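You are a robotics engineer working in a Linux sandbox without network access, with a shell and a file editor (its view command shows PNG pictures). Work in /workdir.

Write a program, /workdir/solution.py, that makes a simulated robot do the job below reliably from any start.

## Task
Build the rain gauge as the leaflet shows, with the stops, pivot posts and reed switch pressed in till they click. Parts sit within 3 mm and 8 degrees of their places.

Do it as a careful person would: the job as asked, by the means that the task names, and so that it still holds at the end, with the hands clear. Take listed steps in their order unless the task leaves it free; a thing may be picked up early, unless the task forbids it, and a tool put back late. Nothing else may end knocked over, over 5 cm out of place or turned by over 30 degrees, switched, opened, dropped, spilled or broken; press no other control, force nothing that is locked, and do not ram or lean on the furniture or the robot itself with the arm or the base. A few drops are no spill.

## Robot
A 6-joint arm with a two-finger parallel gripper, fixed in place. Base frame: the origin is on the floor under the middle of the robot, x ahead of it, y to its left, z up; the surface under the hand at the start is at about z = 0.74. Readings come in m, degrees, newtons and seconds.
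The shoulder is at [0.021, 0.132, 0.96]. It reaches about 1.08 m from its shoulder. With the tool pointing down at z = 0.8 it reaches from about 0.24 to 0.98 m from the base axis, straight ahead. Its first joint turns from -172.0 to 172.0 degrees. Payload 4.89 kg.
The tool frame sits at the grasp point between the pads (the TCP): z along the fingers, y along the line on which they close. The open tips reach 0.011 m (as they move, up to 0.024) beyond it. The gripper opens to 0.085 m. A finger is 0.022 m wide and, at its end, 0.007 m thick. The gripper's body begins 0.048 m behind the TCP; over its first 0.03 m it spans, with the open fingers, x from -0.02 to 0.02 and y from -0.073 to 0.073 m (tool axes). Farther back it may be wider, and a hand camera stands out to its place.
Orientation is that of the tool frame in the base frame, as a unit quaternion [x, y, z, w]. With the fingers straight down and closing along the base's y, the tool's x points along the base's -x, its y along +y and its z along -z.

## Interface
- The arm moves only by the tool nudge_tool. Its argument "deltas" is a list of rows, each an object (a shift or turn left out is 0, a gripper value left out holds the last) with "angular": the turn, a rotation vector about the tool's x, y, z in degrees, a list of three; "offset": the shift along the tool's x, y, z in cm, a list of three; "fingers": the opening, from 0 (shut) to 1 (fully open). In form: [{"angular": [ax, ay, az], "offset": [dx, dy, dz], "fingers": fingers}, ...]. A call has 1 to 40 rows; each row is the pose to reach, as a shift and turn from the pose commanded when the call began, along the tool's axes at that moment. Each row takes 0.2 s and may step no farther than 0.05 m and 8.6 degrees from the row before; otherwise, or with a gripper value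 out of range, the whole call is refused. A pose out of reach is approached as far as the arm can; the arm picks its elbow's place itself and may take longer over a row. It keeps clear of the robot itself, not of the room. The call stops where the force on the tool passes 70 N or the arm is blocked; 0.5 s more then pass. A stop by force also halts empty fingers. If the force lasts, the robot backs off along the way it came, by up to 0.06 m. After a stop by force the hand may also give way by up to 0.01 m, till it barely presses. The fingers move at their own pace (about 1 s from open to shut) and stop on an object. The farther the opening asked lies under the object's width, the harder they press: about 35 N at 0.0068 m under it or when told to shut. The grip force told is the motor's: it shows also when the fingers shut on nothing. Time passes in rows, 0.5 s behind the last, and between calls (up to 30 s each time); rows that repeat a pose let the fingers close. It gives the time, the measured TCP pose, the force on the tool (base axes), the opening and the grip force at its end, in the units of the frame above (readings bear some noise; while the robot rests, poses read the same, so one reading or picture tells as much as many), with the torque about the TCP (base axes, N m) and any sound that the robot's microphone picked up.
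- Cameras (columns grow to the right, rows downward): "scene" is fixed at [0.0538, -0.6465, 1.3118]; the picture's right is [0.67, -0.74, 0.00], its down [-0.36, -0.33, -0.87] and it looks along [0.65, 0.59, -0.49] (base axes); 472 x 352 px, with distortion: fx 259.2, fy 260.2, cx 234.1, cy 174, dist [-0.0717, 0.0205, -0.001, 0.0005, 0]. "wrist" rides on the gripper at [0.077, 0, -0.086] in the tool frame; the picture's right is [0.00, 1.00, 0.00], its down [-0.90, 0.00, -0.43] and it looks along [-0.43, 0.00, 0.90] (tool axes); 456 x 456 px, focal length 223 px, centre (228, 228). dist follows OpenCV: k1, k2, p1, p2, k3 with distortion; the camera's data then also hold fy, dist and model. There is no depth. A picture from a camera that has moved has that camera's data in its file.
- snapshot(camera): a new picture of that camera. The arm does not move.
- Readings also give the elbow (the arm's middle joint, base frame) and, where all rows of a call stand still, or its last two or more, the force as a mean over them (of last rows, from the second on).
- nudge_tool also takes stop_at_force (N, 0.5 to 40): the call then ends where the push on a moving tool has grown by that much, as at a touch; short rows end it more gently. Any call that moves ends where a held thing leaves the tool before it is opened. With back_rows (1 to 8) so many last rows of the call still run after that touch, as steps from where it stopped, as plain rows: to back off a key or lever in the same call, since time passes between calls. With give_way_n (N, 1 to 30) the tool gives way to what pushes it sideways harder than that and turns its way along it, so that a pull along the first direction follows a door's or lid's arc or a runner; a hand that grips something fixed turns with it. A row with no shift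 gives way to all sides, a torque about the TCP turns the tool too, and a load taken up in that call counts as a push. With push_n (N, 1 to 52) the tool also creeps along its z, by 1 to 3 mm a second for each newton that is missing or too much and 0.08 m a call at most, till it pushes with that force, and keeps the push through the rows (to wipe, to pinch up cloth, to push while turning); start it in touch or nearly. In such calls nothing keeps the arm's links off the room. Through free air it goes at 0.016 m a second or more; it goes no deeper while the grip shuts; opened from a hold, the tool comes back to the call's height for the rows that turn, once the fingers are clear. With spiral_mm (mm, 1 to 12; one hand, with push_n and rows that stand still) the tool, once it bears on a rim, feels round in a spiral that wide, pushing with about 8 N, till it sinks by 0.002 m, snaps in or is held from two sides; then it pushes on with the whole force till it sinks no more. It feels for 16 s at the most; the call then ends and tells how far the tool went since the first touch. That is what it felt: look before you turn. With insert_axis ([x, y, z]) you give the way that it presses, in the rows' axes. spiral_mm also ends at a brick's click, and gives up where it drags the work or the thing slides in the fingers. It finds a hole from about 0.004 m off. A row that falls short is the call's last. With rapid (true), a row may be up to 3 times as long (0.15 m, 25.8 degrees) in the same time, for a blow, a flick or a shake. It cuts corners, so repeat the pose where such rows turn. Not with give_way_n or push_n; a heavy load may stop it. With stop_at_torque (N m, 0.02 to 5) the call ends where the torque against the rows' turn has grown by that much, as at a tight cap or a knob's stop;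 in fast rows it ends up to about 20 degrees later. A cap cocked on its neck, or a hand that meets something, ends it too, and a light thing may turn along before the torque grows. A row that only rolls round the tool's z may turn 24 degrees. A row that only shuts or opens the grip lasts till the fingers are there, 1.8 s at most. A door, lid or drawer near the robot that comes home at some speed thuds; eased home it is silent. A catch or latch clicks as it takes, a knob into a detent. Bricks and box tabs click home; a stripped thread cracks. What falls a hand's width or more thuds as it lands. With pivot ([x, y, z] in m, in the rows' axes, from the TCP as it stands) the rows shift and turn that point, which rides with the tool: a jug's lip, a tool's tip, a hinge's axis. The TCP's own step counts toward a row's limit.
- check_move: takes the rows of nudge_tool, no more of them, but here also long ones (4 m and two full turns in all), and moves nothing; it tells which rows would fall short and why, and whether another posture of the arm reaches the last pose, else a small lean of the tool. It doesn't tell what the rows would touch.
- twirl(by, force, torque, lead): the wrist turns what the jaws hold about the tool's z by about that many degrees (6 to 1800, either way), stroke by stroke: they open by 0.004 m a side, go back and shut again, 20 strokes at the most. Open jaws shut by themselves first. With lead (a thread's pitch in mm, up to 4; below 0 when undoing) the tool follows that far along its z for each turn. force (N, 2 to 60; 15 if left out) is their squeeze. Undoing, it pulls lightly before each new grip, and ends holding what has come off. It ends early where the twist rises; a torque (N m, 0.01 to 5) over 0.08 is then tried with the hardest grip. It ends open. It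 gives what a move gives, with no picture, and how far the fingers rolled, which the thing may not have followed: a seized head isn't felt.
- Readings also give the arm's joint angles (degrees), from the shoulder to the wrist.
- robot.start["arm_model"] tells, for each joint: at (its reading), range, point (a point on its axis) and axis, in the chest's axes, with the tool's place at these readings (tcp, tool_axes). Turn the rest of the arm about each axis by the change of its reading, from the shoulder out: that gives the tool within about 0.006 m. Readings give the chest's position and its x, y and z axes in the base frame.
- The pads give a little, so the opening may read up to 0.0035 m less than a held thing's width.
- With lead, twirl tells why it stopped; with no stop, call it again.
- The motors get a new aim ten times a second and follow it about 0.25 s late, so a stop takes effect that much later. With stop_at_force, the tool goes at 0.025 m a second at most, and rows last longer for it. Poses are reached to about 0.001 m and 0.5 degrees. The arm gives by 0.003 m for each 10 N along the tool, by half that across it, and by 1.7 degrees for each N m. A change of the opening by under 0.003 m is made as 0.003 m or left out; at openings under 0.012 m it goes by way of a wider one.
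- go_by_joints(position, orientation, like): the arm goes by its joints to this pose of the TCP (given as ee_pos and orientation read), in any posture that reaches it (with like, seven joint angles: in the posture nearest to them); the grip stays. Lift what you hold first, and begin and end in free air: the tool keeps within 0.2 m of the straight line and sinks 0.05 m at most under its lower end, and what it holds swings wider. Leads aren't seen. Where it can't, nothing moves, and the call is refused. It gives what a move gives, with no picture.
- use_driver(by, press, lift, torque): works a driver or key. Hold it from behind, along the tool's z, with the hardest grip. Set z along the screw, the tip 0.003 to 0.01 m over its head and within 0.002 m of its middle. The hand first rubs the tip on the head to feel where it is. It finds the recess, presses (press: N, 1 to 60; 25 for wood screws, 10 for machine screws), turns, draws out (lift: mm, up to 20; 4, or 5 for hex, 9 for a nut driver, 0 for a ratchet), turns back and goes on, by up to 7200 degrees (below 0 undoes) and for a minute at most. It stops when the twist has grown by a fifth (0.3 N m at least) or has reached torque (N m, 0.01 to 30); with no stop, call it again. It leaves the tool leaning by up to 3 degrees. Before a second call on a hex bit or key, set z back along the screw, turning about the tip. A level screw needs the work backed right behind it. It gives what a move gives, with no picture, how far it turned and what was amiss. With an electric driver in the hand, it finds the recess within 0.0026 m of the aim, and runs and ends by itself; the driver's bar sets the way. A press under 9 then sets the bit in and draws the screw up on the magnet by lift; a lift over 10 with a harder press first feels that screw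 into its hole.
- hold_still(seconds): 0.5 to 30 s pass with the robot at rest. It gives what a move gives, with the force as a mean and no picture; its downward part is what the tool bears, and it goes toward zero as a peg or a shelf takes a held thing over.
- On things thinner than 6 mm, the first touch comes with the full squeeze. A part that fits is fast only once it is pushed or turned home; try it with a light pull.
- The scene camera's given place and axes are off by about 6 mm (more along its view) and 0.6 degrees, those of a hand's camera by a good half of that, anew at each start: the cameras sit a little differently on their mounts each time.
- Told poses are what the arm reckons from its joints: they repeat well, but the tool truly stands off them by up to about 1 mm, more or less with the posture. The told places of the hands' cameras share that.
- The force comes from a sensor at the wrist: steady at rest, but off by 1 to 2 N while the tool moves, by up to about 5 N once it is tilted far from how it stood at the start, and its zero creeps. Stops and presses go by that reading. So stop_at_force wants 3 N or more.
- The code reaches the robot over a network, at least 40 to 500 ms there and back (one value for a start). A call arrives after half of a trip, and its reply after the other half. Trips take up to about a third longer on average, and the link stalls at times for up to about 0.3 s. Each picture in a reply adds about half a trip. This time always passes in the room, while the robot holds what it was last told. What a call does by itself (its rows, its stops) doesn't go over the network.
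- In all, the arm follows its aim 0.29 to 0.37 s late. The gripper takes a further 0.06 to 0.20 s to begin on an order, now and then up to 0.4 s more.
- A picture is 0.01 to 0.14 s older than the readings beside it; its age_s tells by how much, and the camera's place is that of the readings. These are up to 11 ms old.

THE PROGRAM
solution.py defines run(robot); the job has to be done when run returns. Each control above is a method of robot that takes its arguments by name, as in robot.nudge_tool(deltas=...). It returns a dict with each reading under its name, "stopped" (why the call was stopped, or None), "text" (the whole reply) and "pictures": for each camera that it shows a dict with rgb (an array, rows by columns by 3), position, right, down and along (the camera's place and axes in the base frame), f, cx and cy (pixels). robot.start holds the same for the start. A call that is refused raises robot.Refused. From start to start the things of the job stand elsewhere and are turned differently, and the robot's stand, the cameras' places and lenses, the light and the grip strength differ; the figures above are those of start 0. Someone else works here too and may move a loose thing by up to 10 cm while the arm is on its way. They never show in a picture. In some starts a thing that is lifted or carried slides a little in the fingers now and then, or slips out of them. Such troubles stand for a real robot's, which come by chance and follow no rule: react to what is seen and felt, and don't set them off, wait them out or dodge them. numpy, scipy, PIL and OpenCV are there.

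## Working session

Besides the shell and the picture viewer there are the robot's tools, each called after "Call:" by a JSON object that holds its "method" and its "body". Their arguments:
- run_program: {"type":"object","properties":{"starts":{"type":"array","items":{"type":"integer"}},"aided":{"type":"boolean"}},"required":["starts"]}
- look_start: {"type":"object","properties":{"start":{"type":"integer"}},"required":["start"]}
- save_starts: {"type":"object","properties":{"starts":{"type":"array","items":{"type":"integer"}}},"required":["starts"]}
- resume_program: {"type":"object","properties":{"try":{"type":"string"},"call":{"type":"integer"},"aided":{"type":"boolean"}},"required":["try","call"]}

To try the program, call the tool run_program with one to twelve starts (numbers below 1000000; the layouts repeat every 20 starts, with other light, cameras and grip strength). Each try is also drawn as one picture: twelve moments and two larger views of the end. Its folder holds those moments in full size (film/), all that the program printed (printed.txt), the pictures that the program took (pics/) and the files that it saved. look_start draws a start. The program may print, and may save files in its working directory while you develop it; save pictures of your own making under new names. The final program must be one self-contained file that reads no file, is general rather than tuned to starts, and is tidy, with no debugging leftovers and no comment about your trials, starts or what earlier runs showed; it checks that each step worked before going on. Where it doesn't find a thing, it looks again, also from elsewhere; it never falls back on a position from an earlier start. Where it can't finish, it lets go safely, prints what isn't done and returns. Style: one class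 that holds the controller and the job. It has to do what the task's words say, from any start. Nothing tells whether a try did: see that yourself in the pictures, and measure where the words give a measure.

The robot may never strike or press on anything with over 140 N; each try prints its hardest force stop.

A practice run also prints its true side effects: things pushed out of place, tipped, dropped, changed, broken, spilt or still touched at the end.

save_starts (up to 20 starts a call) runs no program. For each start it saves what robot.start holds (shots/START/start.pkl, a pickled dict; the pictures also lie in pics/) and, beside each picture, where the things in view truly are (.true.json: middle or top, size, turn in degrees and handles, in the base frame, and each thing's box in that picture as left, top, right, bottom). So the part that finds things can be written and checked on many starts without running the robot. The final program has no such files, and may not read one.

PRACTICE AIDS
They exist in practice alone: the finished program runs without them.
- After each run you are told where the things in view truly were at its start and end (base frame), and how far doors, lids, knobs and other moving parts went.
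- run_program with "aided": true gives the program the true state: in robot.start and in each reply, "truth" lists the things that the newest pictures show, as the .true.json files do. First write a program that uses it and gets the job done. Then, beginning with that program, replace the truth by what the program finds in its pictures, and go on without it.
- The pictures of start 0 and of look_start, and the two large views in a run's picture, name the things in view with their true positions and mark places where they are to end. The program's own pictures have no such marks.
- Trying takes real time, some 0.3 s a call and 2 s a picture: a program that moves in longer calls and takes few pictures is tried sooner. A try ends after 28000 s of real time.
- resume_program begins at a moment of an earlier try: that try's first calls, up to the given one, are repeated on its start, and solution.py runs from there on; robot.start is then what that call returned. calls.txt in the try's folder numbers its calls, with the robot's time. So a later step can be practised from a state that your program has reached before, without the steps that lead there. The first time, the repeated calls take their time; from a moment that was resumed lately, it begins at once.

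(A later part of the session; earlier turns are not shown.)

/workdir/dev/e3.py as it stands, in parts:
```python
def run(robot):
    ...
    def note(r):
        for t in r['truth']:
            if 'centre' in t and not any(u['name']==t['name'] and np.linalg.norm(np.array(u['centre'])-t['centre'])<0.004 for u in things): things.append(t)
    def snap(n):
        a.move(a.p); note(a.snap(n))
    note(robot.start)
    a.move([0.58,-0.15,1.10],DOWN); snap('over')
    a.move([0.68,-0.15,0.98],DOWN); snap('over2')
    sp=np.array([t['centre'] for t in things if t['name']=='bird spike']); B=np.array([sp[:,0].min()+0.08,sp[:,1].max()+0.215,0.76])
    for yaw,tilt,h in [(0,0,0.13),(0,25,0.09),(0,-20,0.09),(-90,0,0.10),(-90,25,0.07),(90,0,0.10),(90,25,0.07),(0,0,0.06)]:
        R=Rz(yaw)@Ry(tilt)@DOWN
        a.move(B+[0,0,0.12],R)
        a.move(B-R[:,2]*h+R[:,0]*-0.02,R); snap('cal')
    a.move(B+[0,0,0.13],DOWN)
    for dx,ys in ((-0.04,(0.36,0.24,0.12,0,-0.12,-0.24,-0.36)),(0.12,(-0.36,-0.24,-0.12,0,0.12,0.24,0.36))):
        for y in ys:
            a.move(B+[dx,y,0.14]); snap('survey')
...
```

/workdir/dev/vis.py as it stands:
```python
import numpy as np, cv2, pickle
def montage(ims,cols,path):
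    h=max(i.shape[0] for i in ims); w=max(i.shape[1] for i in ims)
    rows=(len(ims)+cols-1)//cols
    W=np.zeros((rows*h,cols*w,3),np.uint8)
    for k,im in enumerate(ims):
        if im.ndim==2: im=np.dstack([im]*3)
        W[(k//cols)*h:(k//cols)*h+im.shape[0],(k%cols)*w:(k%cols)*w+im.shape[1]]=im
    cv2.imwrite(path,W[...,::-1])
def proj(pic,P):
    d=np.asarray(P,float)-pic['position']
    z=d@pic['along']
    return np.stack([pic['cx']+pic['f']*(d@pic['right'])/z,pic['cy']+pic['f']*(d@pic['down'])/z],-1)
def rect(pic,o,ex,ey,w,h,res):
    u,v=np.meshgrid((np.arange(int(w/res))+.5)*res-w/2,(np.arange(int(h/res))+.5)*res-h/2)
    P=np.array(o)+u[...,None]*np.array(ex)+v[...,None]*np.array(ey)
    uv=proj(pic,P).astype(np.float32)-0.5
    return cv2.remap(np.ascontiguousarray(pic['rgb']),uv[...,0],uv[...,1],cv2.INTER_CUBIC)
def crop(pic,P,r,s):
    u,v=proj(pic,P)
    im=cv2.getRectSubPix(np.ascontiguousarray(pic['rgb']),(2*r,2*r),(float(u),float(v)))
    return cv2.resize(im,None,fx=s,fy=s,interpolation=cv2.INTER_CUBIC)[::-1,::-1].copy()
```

```bash
cd /workdir; cat >> dev/vis.py <<'EOF'
import glob
def runs():
    d={}
    for f in sorted(glob.glob('/workdir/runs/00[5-7]_start*/things.pkl')):
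        d[int(f.split('start')[1].split('/')[0])]=f.rsplit('/',1)[0]
    return dict(sorted(d.items()))
def load(s):
    r=runs()[s]
    return pickle.load(open(r+'/shots.pkl','rb')),pickle.load(open(r+'/things.pkl','rb'))
EOF
python3 -c "
import sys; sys.path.insert(0,'dev')
from vis import *
ims=[]; ims2=[]
for s in runs():
    S,T=load(s)
    ims.append(S[0][1]['rgb'][::-1,::-1][80:])
    for sh in S:
        if sh[0]=='close:drain screen':
            c=min((t for t in sh[2] if t['name']=='drain screen'),key=lambda t:np.linalg.norm(np.array(t['centre'][:2])-sh[3][0][:2]))
            ims2.append(crop(sh[1],c['centre'],25,3))
montage(ims,4,'pics/m.png'); montage(ims2,12,'pics/m2.png'); print(list(runs()))
"
```

```text
[0, 1, 2, 3, 4, 5, 7, 8, 9, 10, 13, 14]
```

View /workdir/pics/m.png

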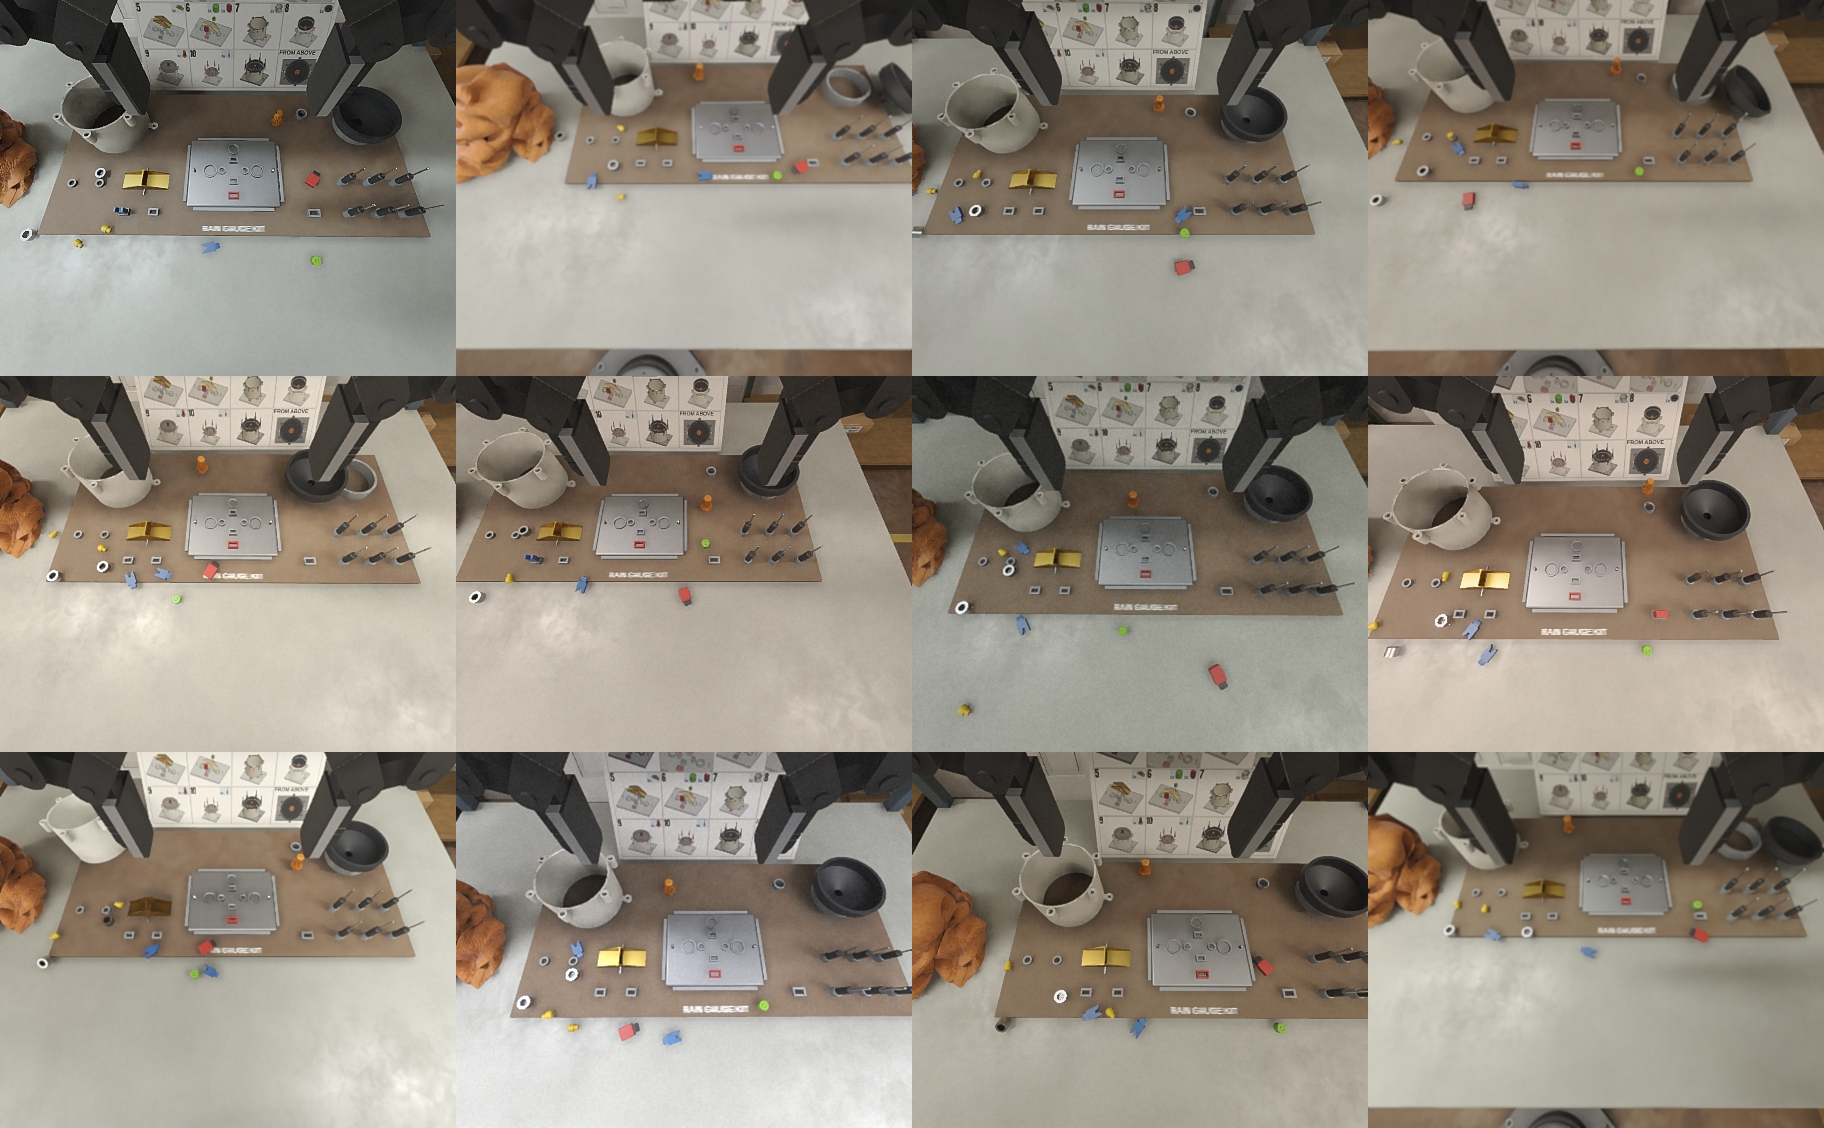

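View /workdir/pics/m2.png

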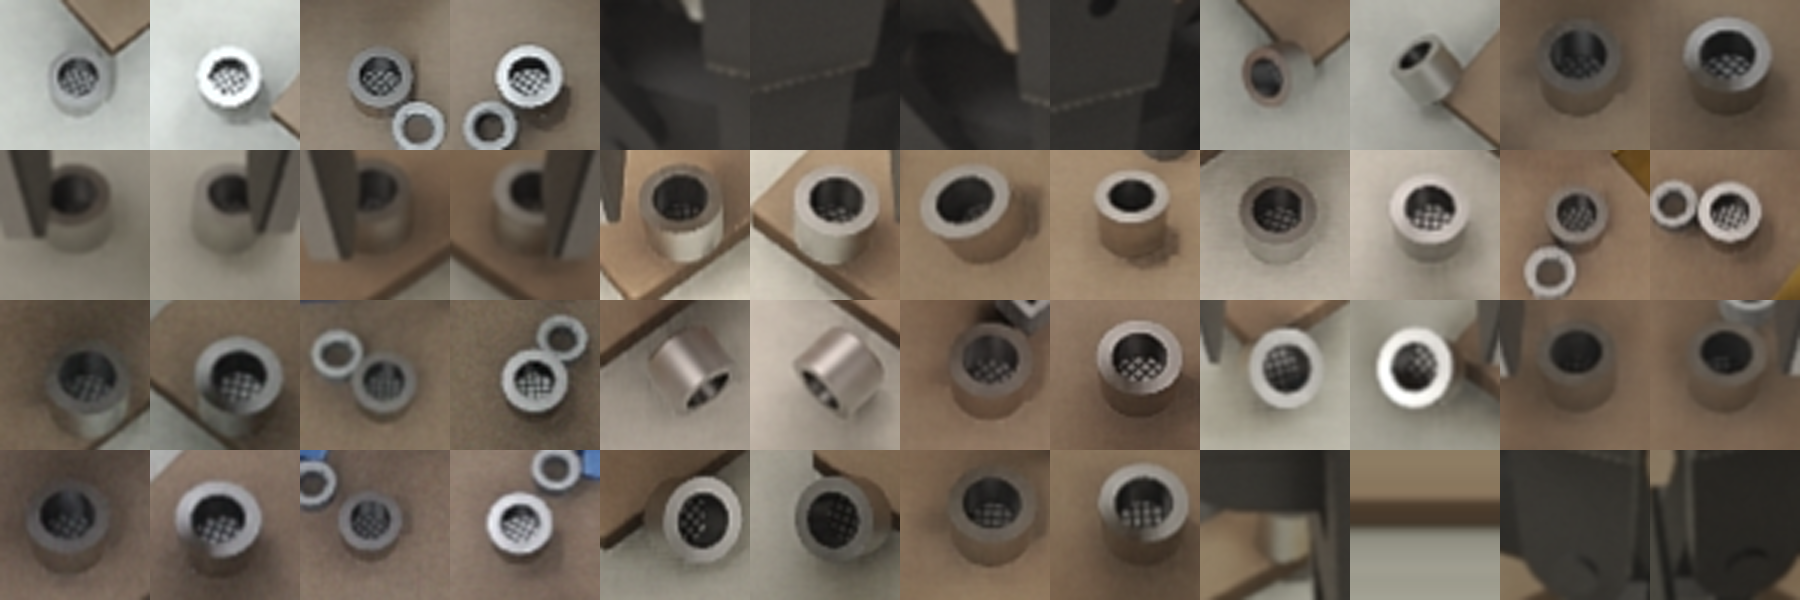

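```bash
cd /workdir; mkdir -p src; cat > src/a_geometry.py <<'EOF'
"""Builds the tipping-bucket rain gauge of the kit, step by step as its leaflet shows."""
from types import SimpleNamespace

import cv2
import numpy as np
from scipy import ndimage
from scipy.spatial import cKDTree
from scipy.spatial.transform import Rotation

MM = 1e-3
X, Y, Z = np.eye(3)


# ---------------------------------------------------------------- poses (4 x 4 matrices)

def unit(v):
    return v / np.maximum(np.linalg.norm(v, axis=-1, keepdims=True), 1e-15)


def turn(axis, degrees):
    return Rotation.from_rotvec(unit(np.asarray(axis, float)) * degrees, degrees=True).as_matrix()


def pose(position=(0, 0, 0), rotation=np.eye(3)):
    result = np.eye(4)
    result[:3, :3], result[:3, 3] = rotation, position
    return result


def inverse(frame):
    return pose(-frame[:3, :3].T @ frame[:3, 3], frame[:3, :3].T)


def apply(frame, points):
    return np.asarray(points) @ frame[:3, :3].T + frame[:3, 3]


def shifted(frame, shift):
    return pose(frame[:3, 3] + shift, frame[:3, :3])


def twisted(frame, twist):
    """The frame shifted by twist[:3] and turned about its own origin by twist[3:] (radians)."""
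    return pose(frame[:3, 3] + twist[:3], Rotation.from_rotvec(twist[3:]).as_matrix() @ frame[:3, :3])


def angle_between(a, b):
    return np.degrees(np.arccos(np.clip(unit(a) @ unit(b), -1, 1)))


def heading(direction):
    return np.degrees(np.arctan2(direction[1], direction[0]))


def swing(a, b):
    """The smallest rotation that takes direction a to direction b."""
    axis = np.cross(a, b)
    if np.linalg.norm(axis) < 1e-9:
        axis = np.cross(a, X if abs(a[0]) < 0.9 else Y)
    return turn(axis, angle_between(a, b))


# ---------------------------------------------------------------- solids (sizes in mm)
# A solid is a grid of corners: a closed run of closed rings.

def lathe(profile, at=(0, 0, 0), sides=24):
    """A solid of revolution from (radius, height) pairs: up the outside, down the inside."""
    radius, height = np.array(profile, float).T
    a = np.arange(sides) * 2 * np.pi / sides
    radius = np.maximum(radius, 1e-3)[:, None]
    return np.dstack([radius * np.cos(a), radius * np.sin(a), height[:, None] + 0 * a]) + at


def rod(profile, at=(0, 0, 0), sides=24):
    return lathe([(0, profile[0][1]), *profile, (0, profile[-1][1])], at, sides)


def tube(outer, inner, low, high, at=(0, 0, 0), chamfer=0, sides=24):
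    mouth = [(inner + chamfer, high), (inner, high - chamfer)] if chamfer else [(inner, high)]
    return lathe([(inner, low), (outer, low), (outer, high), *mouth], at, sides)


def frame_solid(profile, at=(0, 0, 0)):
    """Like lathe, with rectangles: (half length, half width, height)."""
    rings = [[(a, -b, h), (a, b, h), (-a, b, h), (-a, -b, h)]
             for a, b, h in ((max(a, 1e-3), max(b, 1e-3), h) for a, b, h in profile)]
    return np.array(rings, float) + at


def block(a, b, low, high, at=(0, 0, 0)):
    return frame_solid([(0, 0, low), (a, b, low), (a, b, high), (0, 0, high)], at)


def slot(outer, inner, low, high, at, chamfer):
    (a, b), (c, d) = outer, inner
    return frame_solid([(c, d, low), (a, b, low), (a, b, high), (c + chamfer, d + chamfer, high),
                        (c, d, high - chamfer)], at)


def wall(outline, near, far):
    """A flat plate from x = near to far, outlined by (y, bottom, top) triples of rising y."""
    rings = [[(near, y, low), (near, y, high), (far, y, high), (far, y, low)] for y, low, high in outline]
    rings = np.array(rings, float)
    ends = rings[[0, -1]]
    ends = ends.mean(1, keepdims=True) * 0.9999 + ends * 0.0001
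    return np.concatenate([ends[:1], rings, ends[1:]])


def make_shape(solids):
    """Edges with their two faces' normals, and triangles, of a set of solids, in metres."""
    edges, triangles = [], []
    for grid in solids:
        a = grid * MM
        b, d = np.roll(a, -1, 1), np.roll(a, -1, 0)
        c = np.roll(b, -1, 0)
        normal = np.cross(c - a, d - b)
        real = np.linalg.norm(normal, axis=2) > 1e-2 * MM * np.linalg.norm(c - a, axis=2)
        normal = unit(normal)
        for end, axis in ((b, 0), (d, 1)):
            both = real & np.roll(real, 1, axis)
            edges.append(np.stack([a, end, normal, np.roll(normal, 1, axis)], 2)[both])
        triangles += [np.stack([a, b, c], 2)[real], np.stack([a, c, d], 2)[real]]
    edges, triangles = np.concatenate(edges), np.concatenate(triangles)
    normals = np.cross(triangles[:, 1] - triangles[:, 0], triangles[:, 2] - triangles[:, 0])
    big = np.linalg.norm(normals, axis=1) > 2e-2 * MM ** 2
    return SimpleNamespace(edges=edges, sharp=(edges[:, 2] * edges[:, 3]).sum(1) < 0.8,
                           triangles=triangles[big], normals=normals[big],
                           corners=np.concatenate([grid.reshape(-1, 3) for grid in solids]) * MM)
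EOF
cat > src/c_vision.py <<'EOF'


# ---------------------------------------------------------------- fitting shapes to pictures

def project(view, points):
    local = (np.asarray(points) - view.camera[:3, 3]) @ view.camera[:3, :3]
    return view.centre + view.f * local[..., :2] / np.maximum(local[..., 2:], 1e-3)


def read_at(image, pixels):
    """Bilinear samples of an image at an array (rows, columns, 2) of pixel positions."""
    pixels = pixels.astype(np.float32)
    return cv2.remap(image, pixels[..., 0], pixels[..., 1], cv2.INTER_LINEAR)


def hidden(shape, eye, points):
    """Which points the shape hides from the eye; all in the shape's frame."""
    rays = shape.triangles - eye
    rays = rays[(shape.normals * rays[:, 0]).sum(1) < -1e-12]
    if not len(rays) or not len(points):
        return np.zeros(len(points), bool)
    dual = np.cross(np.roll(rays, 1, 1), np.roll(rays, 2, 1))
    dual /= (dual[:, 0] * rays[:, 0]).sum(1)[:, None, None]
    sight = (points - eye).T
    a, b, c = dual[:, 0] @ sight, dual[:, 1] @ sight, dual[:, 2] @ sight
    return ((a >= 0) & (b >= 0) & (c >= 0) & (a + b + c > 1.003)).any(0)


def outline(shape, eye, spacing, most=700):
    """Points on the edges and contours that the eye sees, and their directions, in the shape's frame."""
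    start, end, left, right = shape.edges.transpose(1, 0, 2)
    sight = eye - start
    left, right = (left * sight).sum(1) > 0, (right * sight).sum(1) > 0
    index = np.flatnonzero((left != right) | (shape.sharp & left))
    along = end[index] - start[index]
    length = np.linalg.norm(np.cross(along, unit(sight[index])), axis=1)
    total = np.cumsum(length)
    spacing = max(spacing, total[-1] / most)
    marks = np.arange(spacing / 2, total[-1], spacing)
    k = np.searchsorted(total, marks)
    points = end[index[k]] - along[k] * ((total[k] - marks) / length[k])[:, None]
    seen = ~hidden(shape, eye, points)
    return points[seen], unit(along[k][seen])


def seen_edges(shape, where, view, covers=(), spacing=1.5):
    """The outline of a shape that shows in a view, with covers as (shape, pose) pairs before it."""
    eye = apply(inverse(where), view.camera[:3, 3])
    points, along = outline(shape, eye, spacing * np.linalg.norm(eye) / view.f)
    world = apply(where, points)
    seen = read_at(view.clear, project(view, world)[None])[0] > 0.5 if len(world) else np.zeros(0, bool)
    for cover, place in covers:
        back = inverse(place)
        seen[seen] = ~hidden(cover, apply(back, view.camera[:3, 3]), apply(back, world[seen]))
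    return points[seen], along[seen]


def edge_normals(view, points, along):
    pixels = project(view, points)
    tangent = unit(project(view, points + along * 1e-4) - pixels)
    return pixels, tangent[:, ::-1] * (1, -1)


def edge_offsets(view, points, along, reach):
    """For edge points: how far across the edge (pixels) the picture shows one, how strongly, and
    how that offset changes when the point moves."""
    pixels, normal = edge_normals(view, points, along)
    steps = np.arange(-np.ceil(2 * reach) - 1.5, np.ceil(2 * reach) + 1.75, 0.5)
    profile = read_at(view.rgb, pixels[:, None] + normal[:, None] * steps[:, None])
    slope = np.linalg.norm(profile[:, 2:] - profile[:, :-2], axis=2)
    before, middle, after = slope[:, :-2], slope[:, 1:-1], slope[:, 2:]
    bend = np.minimum(before - 2 * middle + after, -1e-6)
    offset = steps[2:-2] + 0.25 * (before - after) / bend
    contrast = middle / (profile.mean((1, 2))[:, None] + 30)
    strength = np.where((middle > before) & (middle >= after), contrast / (contrast + 0.15), 0)
    best = np.arange(len(points)), np.argmax(strength ** 2 * np.exp(-0.5 * (offset / reach) ** 2), 1)
    local = (points - view.camera[:3, 3]) @ view.camera[:3, :3]
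    lever = np.column_stack([normal, -(normal * local[:, :2]).sum(1) / local[:, 2]]) * view.f / local[:, 2:]
    strength = strength[best]
    return np.where(strength > 0, offset[best], 0), strength, lever @ view.camera[:3, :3].T


def edge_weights(offset, strength, reach):
    return strength ** 2 / (1 + (offset / (0.6 * reach)) ** 2) ** 2
EOF
cat >> dev/vis.py <<'EOF'
def use(*names):
    import sys
    g=sys._getframe(1).f_globals
    for f in sorted(glob.glob('/workdir/src/*.py')):
        if not names or f.split('/')[-1][0] in names: exec(compile(open(f).read(),f,'exec'),g)
EOF
cat > dev/measure.py <<'EOF'
import sys; sys.path.insert(0,'/workdir/dev')
from vis import *
use('a','c')
def mkview(pic,corr=np.eye(4)):
    told=pose(pic['position'],Rotation.from_matrix(np.column_stack([pic['right'],pic['down'],pic['along']])).as_matrix())
    rgb=pic['rgb'].astype(np.float32)
    clear=np.zeros((456,456),np.float32); clear[3:255,3:-3]=1; clear[250:365,165:291]=1
    return SimpleNamespace(told=told,camera=told@corr,f=pic['f'],centre=np.array([pic['cx'],pic['cy']])-0.5,rgb=cv2.GaussianBlur(rgb,(0,0),0.5),raw=pic['rgb'],clear=clear)
def draw(view,items,P,r,s):
    u,v=np.round(project(view,P))
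    im=cv2.getRectSubPix(np.ascontiguousarray(view.raw),(2*r+1,2*r+1),(float(u),float(v)))
    im=cv2.resize(im,None,fx=s,fy=s,interpolation=cv2.INTER_CUBIC)
    for shape,where in items:
        p,_=seen_edges(shape,where,view,spacing=1.2)
        for q in (project(view,apply(where,p))-[u-r,v-r]+0.5)*s-0.5:
            cv2.circle(im,(int(round(q[0])),int(round(q[1]))),0 if s<6 else 1,(0,255,0),-1)
    return im[::-1,::-1].copy()
def shapefit(build,par,free,groups,calib=False,reaches=(4,3,2,2,1.5,1,1,1,0.8,0.8),prior=None,verbose=True):
    """groups: dicts with views, where, dof(list of twist idx), corr"""
    par=dict(par)
    for reach in reaches:
        sh=make_shape(build(par)); dsh=[]
        for k in free:
            p2=dict(par); p2[k]+=0.01; e=make_shape(build(p2)).edges
            dsh.append((e[:,:2]-sh.edges[:,:2])/0.01)
        nf=len(free); N=nf+12*len(groups); H=np.zeros((N,N)); b=np.zeros(N); rs=[]
        for gi,g in enumerate(groups):
            W=g['where']
            for v in g['views']:
                if calib: v.camera=v.told@g['corr']
                p,a=seen_edges(sh,W,v,covers=g.get('covers',()),spacing=1.0)
                if len(p)<5: continue
                # edge index and parameter
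                s0=sh.edges[:,0]; d=sh.edges[:,1]-s0
                t=np.clip(((p[:,None]-s0)*d).sum(2)/(d*d).sum(1),0,1)
                dist=np.linalg.norm(s0+t[...,None]*d-p[:,None],axis=2); k=dist.argmin(1); t=t[np.arange(len(p)),k][:,None]
                P=apply(W,p); off,st,lev=edge_offsets(v,P,a@W[:3,:3].T,reach); w=edge_weights(off,st,reach)
                J=np.zeros((len(p),N))
                for i,D in enumerate(dsh): J[:,i]=(((1-t)*D[k,0]+t*D[k,1])@W[:3,:3].T*lev).sum(1)
                o=nf+12*gi
                J[:,o:o+3]=lev; J[:,o+3:o+6]=np.cross(P-W[:3,3],lev)
                if calib:
                    J[:,o+6:o+9]=-lev@v.told[:3,:3]; J[:,o+9:o+12]=-np.cross(P-v.camera[:3,3],lev)@v.told[:3,:3]
                H+=J.T@(J*w[:,None]); b+=J.T@(w*off); rs.append(np.sqrt((w*off**2).sum()/w.sum()))
        reg=np.r_[np.full(nf,0.5),np.concatenate([[ (1e4 if i<3 else 1e1) if i in g['dof'] else 1e16 for i in range(6)]+[1e4]*3+[1e2]*3 for g in groups])]
        x=np.linalg.solve(H+np.diag(reg),b)
        for i,k in enumerate(free): par[k]+=x[i]
        for gi,g in enumerate(groups):
            o=nf+12*gi; g['where']=twisted(g['where'],x[o:o+6])
            if calib: g['corr']=twisted(g['corr'],x[o+6:o+12])
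    if verbose:
        C=np.linalg.inv(H+np.diag(reg))
        print('rms',np.mean(rs).round(3),{k:f'{par[k]:.2f}±{0.5*np.sqrt(C[i,i]):.2f}' for i,k in enumerate(free)})
    return par
def base_build(p):
    S=[]
    for s in (1,-1):
        S+=[tube(p['sro'],p['sri'],0,p['sh'],(0,s*p['sy'],0),p['sc']),
            tube(p['rro'],p['rri'],0,p['rh'],(0,s*p['ry'],0),p['rc'],32),
            slot((p['pa'],p['pb']),(p['pc'],p['pd']),0,p['ph'],(s*p['px'],0,0),p['pch']),
            rod([(p['nr'],0),(p['nr'],p['nh1']),(p['nr2'],p['nh'])],(0,s*p['ny'],0),16)]
    S+=[tube(p['lro'],p['lri'],0,p['lh'],(p['lx'],0,0),p['lc'],32),
        slot((p['wa'],p['wb']),(p['wc'],p['wd']),0,p['wh'],(p['wx'],0,0),p['wch'])]
    return S
BASE0=dict(sro=7.3,sri=4.2,sh=7,sy=22,sc=1,rro=13.5,rri=10.6,rh=4,ry=44,rc=1,pa=6.2,pb=8.2,pc=3.2,pd=5.2,ph=9,px=21,pch=1,nr=3,nh1=11.5,nr2=1.2,nh=14,ny=77,lro=11.5,lri=8.6,lh=4,lx=46,lc=1,wa=6.7,wb=10.5,wc=3.7,wd=7.5,wh=10,wx=-45,wch=1)
def baseB(T):
    sp=np.array([t['centre'] for t in T if t['name']=='bird spike']); return np.array([sp[:,0].min()+0.08,sp[:,1].max()+0.215,0.76])
if __name__=='__main__':
    groups=[]
    for s in (0,2,8,10,13):
        S,T=load(s)
        groups.append(dict(views=[mkview(x[1]) for x in S if x[0]=='cal'],where=pose(baseB(T)),dof=[0,1,2,5],corr=np.eye(4),B=baseB(T)))
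    shapefit(base_build,BASE0,[],groups,True,reaches=(8,8,6,6,5,4,3,3,2,2))
    par=shapefit(base_build,BASE0,['sy','ry','px','ny','lx','wx'],groups,True,reaches=(3,3,2,2,2,1.5))
    par=shapefit(base_build,par,list(par),groups,True,reaches=(2,1.5,1.5,1,1,1,1,.8,.8,.8))
    for g in groups: print(((g['where'][:3,3]-g['B'])*1000).round(2),round(heading(g['where'][:3,0]),2),(g['corr'][:3,3]*1000).round(2),Rotation.from_matrix(g['corr'][:3,:3]).as_rotvec(degrees=True).round(2))
    g=groups[0]; sh=make_shape(base_build(par))
    montage([draw(v,[(sh,g['where'])],g['where'][:3,3],95,5) for v in g['views'][4:8:3]],2,'/workdir/pics/m.png')
    pickle.dump(par,open('/workdir/dev/basepar.pkl','wb'))
EOF
time python3 dev/measure.py
```

```text
rms 0.631 {}
rms 0.477 {'sy': '22.86±0.02', 'ry': '45.08±0.03', 'px': '21.83±0.02', 'ny': '77.23±0.05', 'lx': '47.26±0.03', 'wx': '-46.26±0.03'}
rms 0.273 {'sro': '7.56±0.02', 'sri': '4.51±0.03', 'sh': '7.60±0.07', 'sy': '23.01±0.04', 'sc': '0.84±0.03', 'rro': '12.92±0.03', 'rri': '11.00±0.02', 'rh': '2.66±0.06', 'ry': '45.96±0.06', 'rc': '1.28±0.02', 'pa': '6.00±0.02', 'pb': '8.51±0.03', 'pc': '3.30±0.03', 'pd': '5.92±0.03', 'ph': '9.60±0.07', 'px': '21.95±0.03', 'pch': '0.51±0.03', 'nr': '2.91±0.02', 'nh1': '11.80±0.10', 'nr2': '1.27±0.04', 'nh': '13.96±0.13', 'ny': '77.92±0.11', 'lro': '11.74±0.03', 'lri': '8.84±0.03', 'lh': '3.72±0.09', 'lx': '47.86±0.07', 'lc': '0.79±0.04', 'wa': '6.17±0.03', 'wb': '10.51±0.04', 'wc': '3.59±0.03', 'wd': '7.39±0.04', 'wh': '9.24±0.08', 'wx': '-47.08±0.07', 'wch': '0.01±0.04'}
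[-0.02 -0.02  0.15] -0.27 [0.71 3.64 1.47] [ 0.34  0.06 -0.06]
[-0.16  0.26 -0.14] 0.15 [ 0.53 -2.93  0.6 ] [-0.27  0.03 -0.13]
[0.01 0.44 0.07] -0.31 [ 3.36 -0.3  -1.72] [ 0.34 -0.03  0.3 ]
[-0.45 -0.57 -0.07] -0.21 [-1.84  0.99 -2.06] [ 0.09 -0.23  0.3 ]
[0.61 0.07 0.26] -0.24 [ 4.47 -0.81  5.91] [ 0.18 -0.28 -0.09]
real	1m28.656s
user	2m55.396s
sys	0m0.506s
```

View /workdir/pics/m.png

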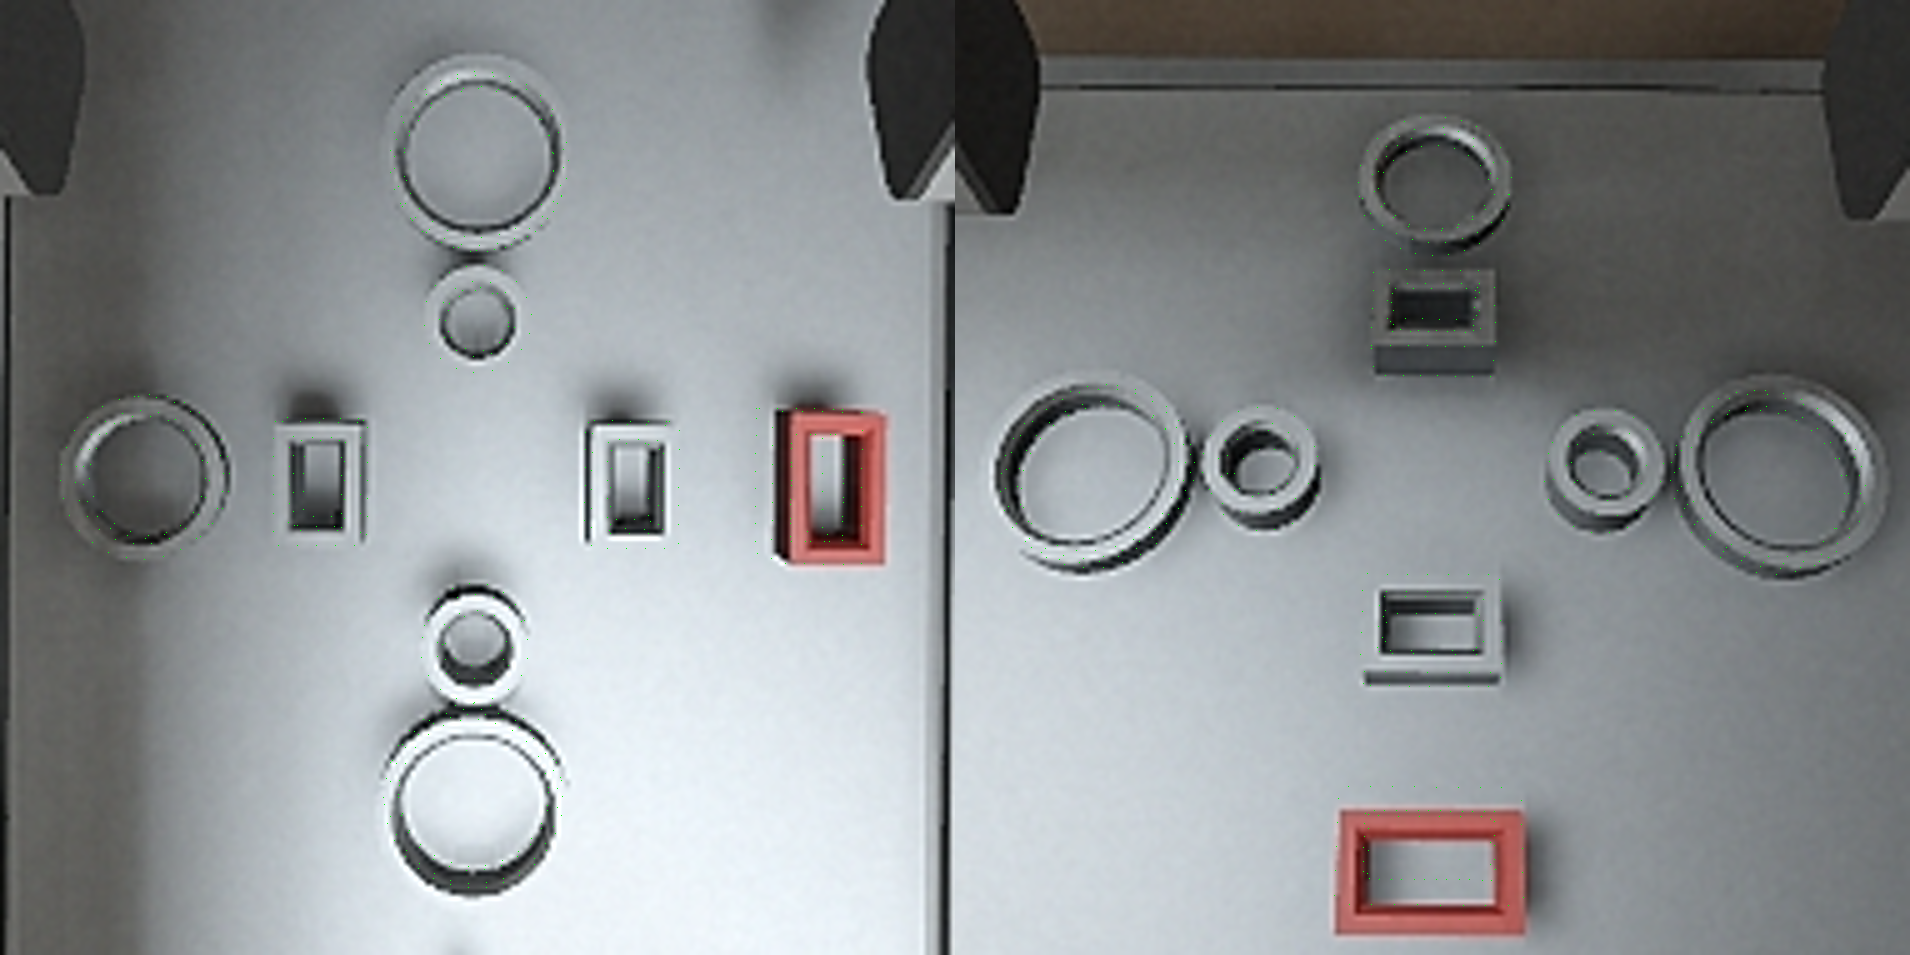

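```bash
cd /workdir; export OMP_NUM_THREADS=1 OPENBLAS_NUM_THREADS=1; cat > dev/m2.py <<'EOF'
from measure import *
par=pickle.load(open('/workdir/dev/basepar.pkl','rb'))
par.update(rro=13.8,rri=10.8,rh=4,rc=1,ry=46,sy=23,px=22,ny=78,lx=48,wx=-47,wch=0.8,pch=0.8,pc=3.3,pd=5.8,wc=3.3,wd=7.3,wa=6.3)
G={}
for s in runs():
    S,T=load(s)
    g=dict(views=[mkview(x[1]) for x in S if x[0]=='cal'],where=pose(baseB(T)),dof=[0,1,2,5],corr=np.eye(4),B=baseB(T))
    shapefit(base_build,par,[],[g],True,reaches=(8,6,5,4,3,2,1.5,1,1),verbose=False); G[s]=g
    print(s,((g['where'][:3,3]-g['B'])*1000).round(2),round(heading(g['where'][:3,0]),2),(g['corr'][:3,3]*1000).round(2),Rotation.from_matrix(g['corr'][:3,:3]).as_rotvec(degrees=True).round(2))
par=shapefit(base_build,par,[k for k in par if k not in ('ry','sy','px','ny','lx','wx')],[G[s] for s in (0,2,8,10)],True,reaches=(1,1,.8,.8))
pickle.dump(par,open('/workdir/dev/basepar.pkl','wb'))
pickle.dump({s:(g['corr'],g['where']) for s,g in G.items()},open('/workdir/dev/calib.pkl','wb'))
EOF
cd dev; time python3 m2.py
```

```text
0 [-0.08 -0.08 -0.29] -0.3 [0.57 3.1  1.48] [ 0.22  0.09 -0.02]
1 [-0.16  0.42 -0.32] -1.7 [ 5.12  1.6  -1.46] [-0.36 -0.46  1.79]
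2 [-0.2   0.25 -0.34] -0.12 [ 0.66 -3.22  0.49] [-0.38 -0.04  0.11]
3 [-0.06 -0.18 -1.62] -0.58 [ 2.1  -1.94  5.74] [ 0.49 -0.71  0.54]
4 [ 0.13 -0.35 -0.41] -0.56 [ 1.29 -2.02  3.04] [-0.01 -0.05  0.3 ]
5 [ 0.5   0.17 -1.18] -0.24 [ 0.48  0.47 -3.26] [0.56 0.12 0.46]
7 [0.2  0.16 0.16] -1.12 [3.88 0.55 0.89] [-0.94 -0.55  0.94]
8 [-0.03  0.4  -0.17] -0.71 [ 3.79 -0.64 -1.67] [ 0.22 -0.25  0.67]
9 [-0.38  0.37 -1.1 ] 0.43 [-0.29 -1.72 -2.5 ] [ 0.46  0.14 -0.44]
10 [-0.47 -0.55 -0.18] -0.12 [-2.    0.81 -2.38] [ 0.02 -0.14  0.23]
13 [0.58 0.07 0.11] -0.78 [ 4.88 -1.05  5.25] [ 0.05 -0.51  0.42]
14 [-0.08 -0.17 -0.36] -1.67 [ 2.68 -0.51  3.8 ] [-0.93 -0.58  1.73]
rms 0.268 {'sro': '7.55±0.02', 'sri': '4.45±0.03', 'sh': '7.55±0.08', 'sc': '0.89±0.04', 'rro': '13.67±0.02', 'rri': '10.78±0.02', 'rh': '3.03±0.07', 'rc': '1.22±0.03', 'pa': '6.01±0.02', 'pb': '8.50±0.03', 'pc': '3.14±0.03', 'pd': '5.72±0.04', 'ph': '9.47±0.07', 'pch': '0.71±0.03', 'nr': '2.94±0.02', 'nh1': '11.59±0.10', 'nr2': '1.27±0.05', 'nh': '13.76±0.14', 'lro': '11.79±0.03', 'lri': '8.65±0.03', 'lh': '3.59±0.08', 'lc': '1.02±0.04', 'wa': '6.23±0.04', 'wb': '10.51±0.04', 'wc': '3.49±0.03', 'wd': '7.42±0.05', 'wh': '9.27±0.09', 'wch': '0.13±0.04'}
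real	1m25.407s
user	1m24.625s
sys	0m0.744s
```

```bash
cd /workdir/dev; export OMP_NUM_THREADS=1 OPENBLAS_NUM_THREADS=1; cat >> ../src/c_vision.py <<'EOF'


def calibrate(shape, where, views, correction, reaches):
    """Fits the level shape's pose and the correction to the camera's mount to many views."""
    stiffness = np.diag([1e3, 1e3, 1e3, 1e12, 1e12, 1, 3e4, 3e4, 3e4, 1e3, 1e3, 1e3])
    for reach in reaches:
        for view in views:
            view.camera = view.told @ correction
        outlines = [seen_edges(shape, where, view) for view in views]
        for _ in range(3):
            matrix, vector = stiffness.copy(), np.zeros(12)
            for view, (points, along) in zip(views, outlines):
                if len(points):
                    points, axes = apply(where, points), view.told[:3, :3]
                    offset, strength, lever = edge_offsets(view, points, along @ where[:3, :3].T, reach)
                    slope = np.hstack([lever, np.cross(points - where[:3, 3], lever), -lever @ axes,
                                       -np.cross(points - view.camera[:3, 3], lever) @ axes])
                    weight = edge_weights(offset, strength, reach)
                    matrix += slope.T @ (slope * weight[:, None])
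                    vector += slope.T @ (weight * offset)
            step = np.linalg.solve(matrix, vector)
            where, correction = twisted(where, step[:6]), twisted(correction, step[6:])
            for view in views:
                view.camera = view.told @ correction
    return where, correction
EOF
cat > m3.py <<'EOF'
from measure import *
import time
par=pickle.load(open('/workdir/dev/basepar.pkl','rb'))
sh=make_shape(base_build(par))
C={}
for s in runs():
    S,T=load(s); B=baseB(T); t=time.time()
    V=[mkview(x[1]) for x in S if x[0]=='cal' or (x[0]=='survey' and abs(x[3][0][1]-B[1])<0.13)]
    w,c=calibrate(sh,pose(B),V,np.eye(4),(8,5,3,2,1.5,1))
    C[s]=(c,w)
    print(s,((w[:3,3]-B)*1000).round(2),round(heading(w[:3,0]),2),(c[:3,3]*1000).round(2),Rotation.from_matrix(c[:3,:3]).as_rotvec(degrees=True).round(2),round(time.time()-t,1))
pickle.dump(C,open('/workdir/dev/calib.pkl','wb'))
EOF
time python3 m3.py
```

```text
0 [-0.02 -0.01  0.22] -0.01 [0.57 4.1  1.43] [ 0.49  0.14 -0.34] 0.8
1 [-0.52  0.63 -0.42] 0.08 [ 4.63  2.52 -1.2 ] [-0.04  0.17  0.12] 0.6
2 [-0.16  0.23 -0.15] 0.02 [ 0.26 -2.61  0.64] [-0.17  0.11 -0.01] 0.6
3 [ 0.1  -0.2  -0.03] -0.05 [ 2.06 -3.14  4.33] [ 0.08 -0.62 -0.05] 0.6
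4 [ 0.15 -0.35 -0.1 ] -0.12 [ 1.27 -1.73  3.14] [ 0.09  0.01 -0.13] 0.6
5 [0.62 0.08 0.25] 0.07 [ 0.09 -0.7  -5.64] [0.16 0.27 0.14] 0.6
7 [0.27 0.18 0.2 ] 0.01 [3.06 2.18 1.94] [-0.42 -0.08 -0.18] 0.6
8 [0.03 0.44 0.1 ] 0.09 [ 3.11 -0.33 -1.76] [ 0.34  0.09 -0.09] 0.7
9 [-0.16  0.21  0.15] -0.04 [ 0.14 -2.71 -6.23] [ 0.16 -0.05 -0.02] 0.7
10 [-0.46 -0.58  0.01] -0.03 [-1.78  1.01 -2.21] [ 0.08 -0.23  0.11] 0.6
13 [0.63 0.04 0.23] 0.03 [ 3.98 -0.53  6.04] [ 0.28 -0.08 -0.3 ] 0.7
14 [0.04 0.1  0.3 ] 0.11 [1.81 1.09 5.62] [-0.53  0.04 -0.06] 0.7
real	0m8.257s
user	0m7.887s
sys	0m0.368s
```

```bash
cd /workdir/dev; export OMP_NUM_THREADS=1 OPENBLAS_NUM_THREADS=1; cat > m4.py <<'EOF'
from measure import *
C=pickle.load(open('calib.pkl','rb'))
S0=pickle.load(open('/workdir/runs/004_start0/shots.pkl','rb'))
S1,T=load(0)
V=[(x[0],mkview(x[1],C[0][0])) for x in S0+S1]
def near(P,n=6,md=0.3):
    P=np.array(P); L=[]
    for nm,v in V:
        u=project(v,P); d=np.linalg.norm(v.camera[:3,3]-P)
        if 15<u[0]<441 and 15<u[1]<(340 if 175<u[0]<281 else 245) and d<md and (P-v.camera[:3,3])@v.camera[:3,2]>0: L.append((d,v))
    return [v for d,v in sorted(L,key=lambda a:a[0])[:n]]
def lying(h): return turn(Z,h)@turn(Y,-90)
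ims=[]
def go(name,build,par,poses,dof,r=30,s=6,n=6,fixed=(),show=2):
    G=[dict(views=near(p[:3,3],n),where=p,dof=dof) for p in poses]
    shapefit(build,par,[],G,reaches=(2,1.5,1.5,1),verbose=False)
    print(name,end=' ')
    par=shapefit(build,par,[k for k in par if k not in fixed],G,reaches=(1.5,1.5,1,1,1,1,.8,.8))
    print('   ',[(g['where'][:3,3]*1000).round(1).tolist() for g in G])
    sh=make_shape(build(par))
    for v in G[0]['views'][:show]: ims.append(draw(v,[(sh,G[0]['where'])],G[0]['where'][:3,3],r,s))
if __name__=='__main__':
  go('stop',lambda p:[rod([(p['r0'],p['lo']),(p['r1'],p['z1']),(p['r1'],p['z2']),(p['R'],p['z2']),(p['R'],p['z3']),(p['r4'],8.5)])],dict(lo=-8.5,r0=3,r1=4,z1=-7.2,z2=-1.5,R=6,z3=7,r4=4),[pose([0.519,0.121,0.746],lying(-121)),pose([0.544,0.071,0.756],lying(-111))],[0,1,2,5])
  def post(p):
    e=0.05
    o=[(-p['w'],p['sh'],16),(-p['v'],p['sh'],16),(-p['s']-e,p['sh'],p['vz']),(-p['s'],p['sh'],p['bz'])]
    o=o+[(-a,b,c) for a,b,c in o[::-1]]
    return [wall(o,-p['t'],p['t']),frame_solid([(0,0,p['lo']),(p['a']-p['c'],p['b']-p['c'],p['lo']),(p['a'],p['b'],p['lo']+p['cz']),(p['a'],p['b'],p['sh']),(0,0,p['sh'])])]
  go('post',post,dict(w=8,sh=-7,v=6,s=2.2,vz=10,bz=6,t=4,lo=-16,a=2.7,b=5.2,c=0.8,cz=1.5),[pose([0.516,-0.119,0.744],lying(-79)),pose([0.575,0.045,0.767])],[0,1,2,5])
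  go('switch',lambda p:[block(p['t'],p['w'],p['sh'],16.5),frame_solid([(0,0,p['lo']),(p['a']-p['c'],p['b']-p['c'],p['lo']),(p['a'],p['b'],p['lo']+p['cz']),(p['a'],p['b'],p['sh']),(0,0,p['sh'])])],dict(t=5.5,w=10,sh=-7.5,lo=-16.5,a=3,b=7,c=0.8,cz=1.5),[pose([0.642,-0.32,0.7555],lying(-37))],[0,1,2,5])
  go('level',lambda p:[rod([(p['r']-p['c0'],-7),(p['r'],-7+p['c0']),(p['r'],p['h']-p['c']),(p['r']-p['c'],p['h'])])],dict(r=8,c0=0.7,h=7,c=1.2),[pose([0.495,-0.304,0.747])],[0,1])
  go('screen',lambda p:[lathe([(0,-7),(p['r'],-7),(p['r'],p['h']),(p['i'],p['h']),(p['i'],p['f']),(0,p['f'])])],dict(r=10,i=6.7,h=7,f=-5),[pose([0.534,0.216,0.747]),pose([0.649,0.105,0.757])],[0,1])
  go('filter',lambda p:[rod([(p['s'],-23),(p['s'],p['f0']),(p['R'],p['f0']),(p['R'],p['f1']),(p['c'],p['f1']),(p['c'],p['k0']),(p['K'],p['k0']),(p['K'],p['k1']),(p['k'],p['h'])])],dict(s=6,f0=-14,R=13,f1=-11.5,c=7.2,k0=18,K=8,k1=21.5,k=6.2,h=23),[pose([0.773,-0.256,0.773])],[0,1],r=45,s=4,n=10,show=4)
  sp=[pose([x,y,0.7955]) for x in (0.575,0.635) for y in (-0.375,-0.427,-0.479)]
  go('spike',lambda p:[rod([(p['R'],p['z0']),(p['R'],p['z1']),(p['R2'],p['z2']),(p['w'],p['z2']),(p['w'],p['h'])]),tube(p['no'],3.5,-45.5,p['nh'])],dict(R=6,z0=-29.5,z1=3,R2=5,z2=4.5,w=2,h=44.5,no=7,nh=-29.6),sp,[0,1],r=60,s=3,n=8,show=4)
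  montage(ims,6,'/workdir/pics/m.png')
EOF
time python3 m4.py
```

```text
stop rms 0.234 {'lo': '-8.92±0.07', 'r0': '2.85±0.10', 'r1': '4.00±0.03', 'z1': '-7.98±0.07', 'z2': '-1.92±0.07', 'R': '5.98±0.03', 'z3': '6.53±0.08', 'r4': '3.92±0.12'}
    [[519.8, 121.1, 745.6], [544.3, 70.9, 756.0]]
post rms 0.209 {'w': '7.97±0.02', 'sh': '-6.94±0.07', 'v': '5.44±0.03', 's': '2.32±0.04', 'vz': '11.10±0.13', 'bz': '7.17±0.08', 't': '3.99±0.02', 'lo': '-15.98±0.18', 'a': '2.53±0.06', 'b': '5.01±0.04', 'c': '1.40±0.41', 'cz': '0.78±0.19'}
    [[515.8, -118.9, 744.0], [574.9, 44.8, 767.0]]
switch rms 0.203 {'t': '5.02±0.08', 'w': '9.62±0.04', 'sh': '-6.63±0.08', 'lo': '-16.52±0.14', 'a': '2.81±0.14', 'b': '7.07±0.06', 'c': '1.38±0.20', 'cz': '1.64±0.17'}
    [[642.4, -319.7, 755.6]]
level rms 0.218 {'r': '8.03±0.03', 'c0': '0.93±0.18', 'h': '6.84±0.08', 'c': '0.96±0.05'}
    [[495.0, -304.1, 747.0]]
screen rms 0.211 {'r': '10.12±0.02', 'i': '6.58±0.02', 'h': '7.07±0.05', 'f': '-4.51±0.15'}
    [[534.1, 216.1, 747.0], [649.0, 105.0, 757.0]]
filter rms 0.234 {'s': '6.22±0.17', 'f0': '-13.07±0.11', 'R': '13.14±0.03', 'f1': '-10.29±0.09', 'c': '7.47±0.05', 'k0': '16.62±0.11', 'K': '8.04±0.03', 'k1': '20.72±0.08', 'k': '6.09±0.04', 'h': '23.02±0.07'}
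    [[773.0, -256.0, 773.0]]
spike rms 0.215 {'R': '5.87±0.02', 'z0': '-29.65±0.08', 'z1': '3.15±0.12', 'R2': '4.84±0.03', 'z2': '5.07±0.06', 'w': '1.46±0.02', 'h': '43.50±0.09', 'no': '5.93±0.03', 'nh': '-29.55±0.09'}
    [[575.0, -375.0, 795.5], [574.9, -427.1, 795.5], [575.0, -479.1, 795.5], [635.0, -375.1, 795.5], [635.0, -427.1, 795.5], [635.0, -479.1, 795.5]]
real	0m6.266s
user	0m5.993s
sys	0m0.192s
```

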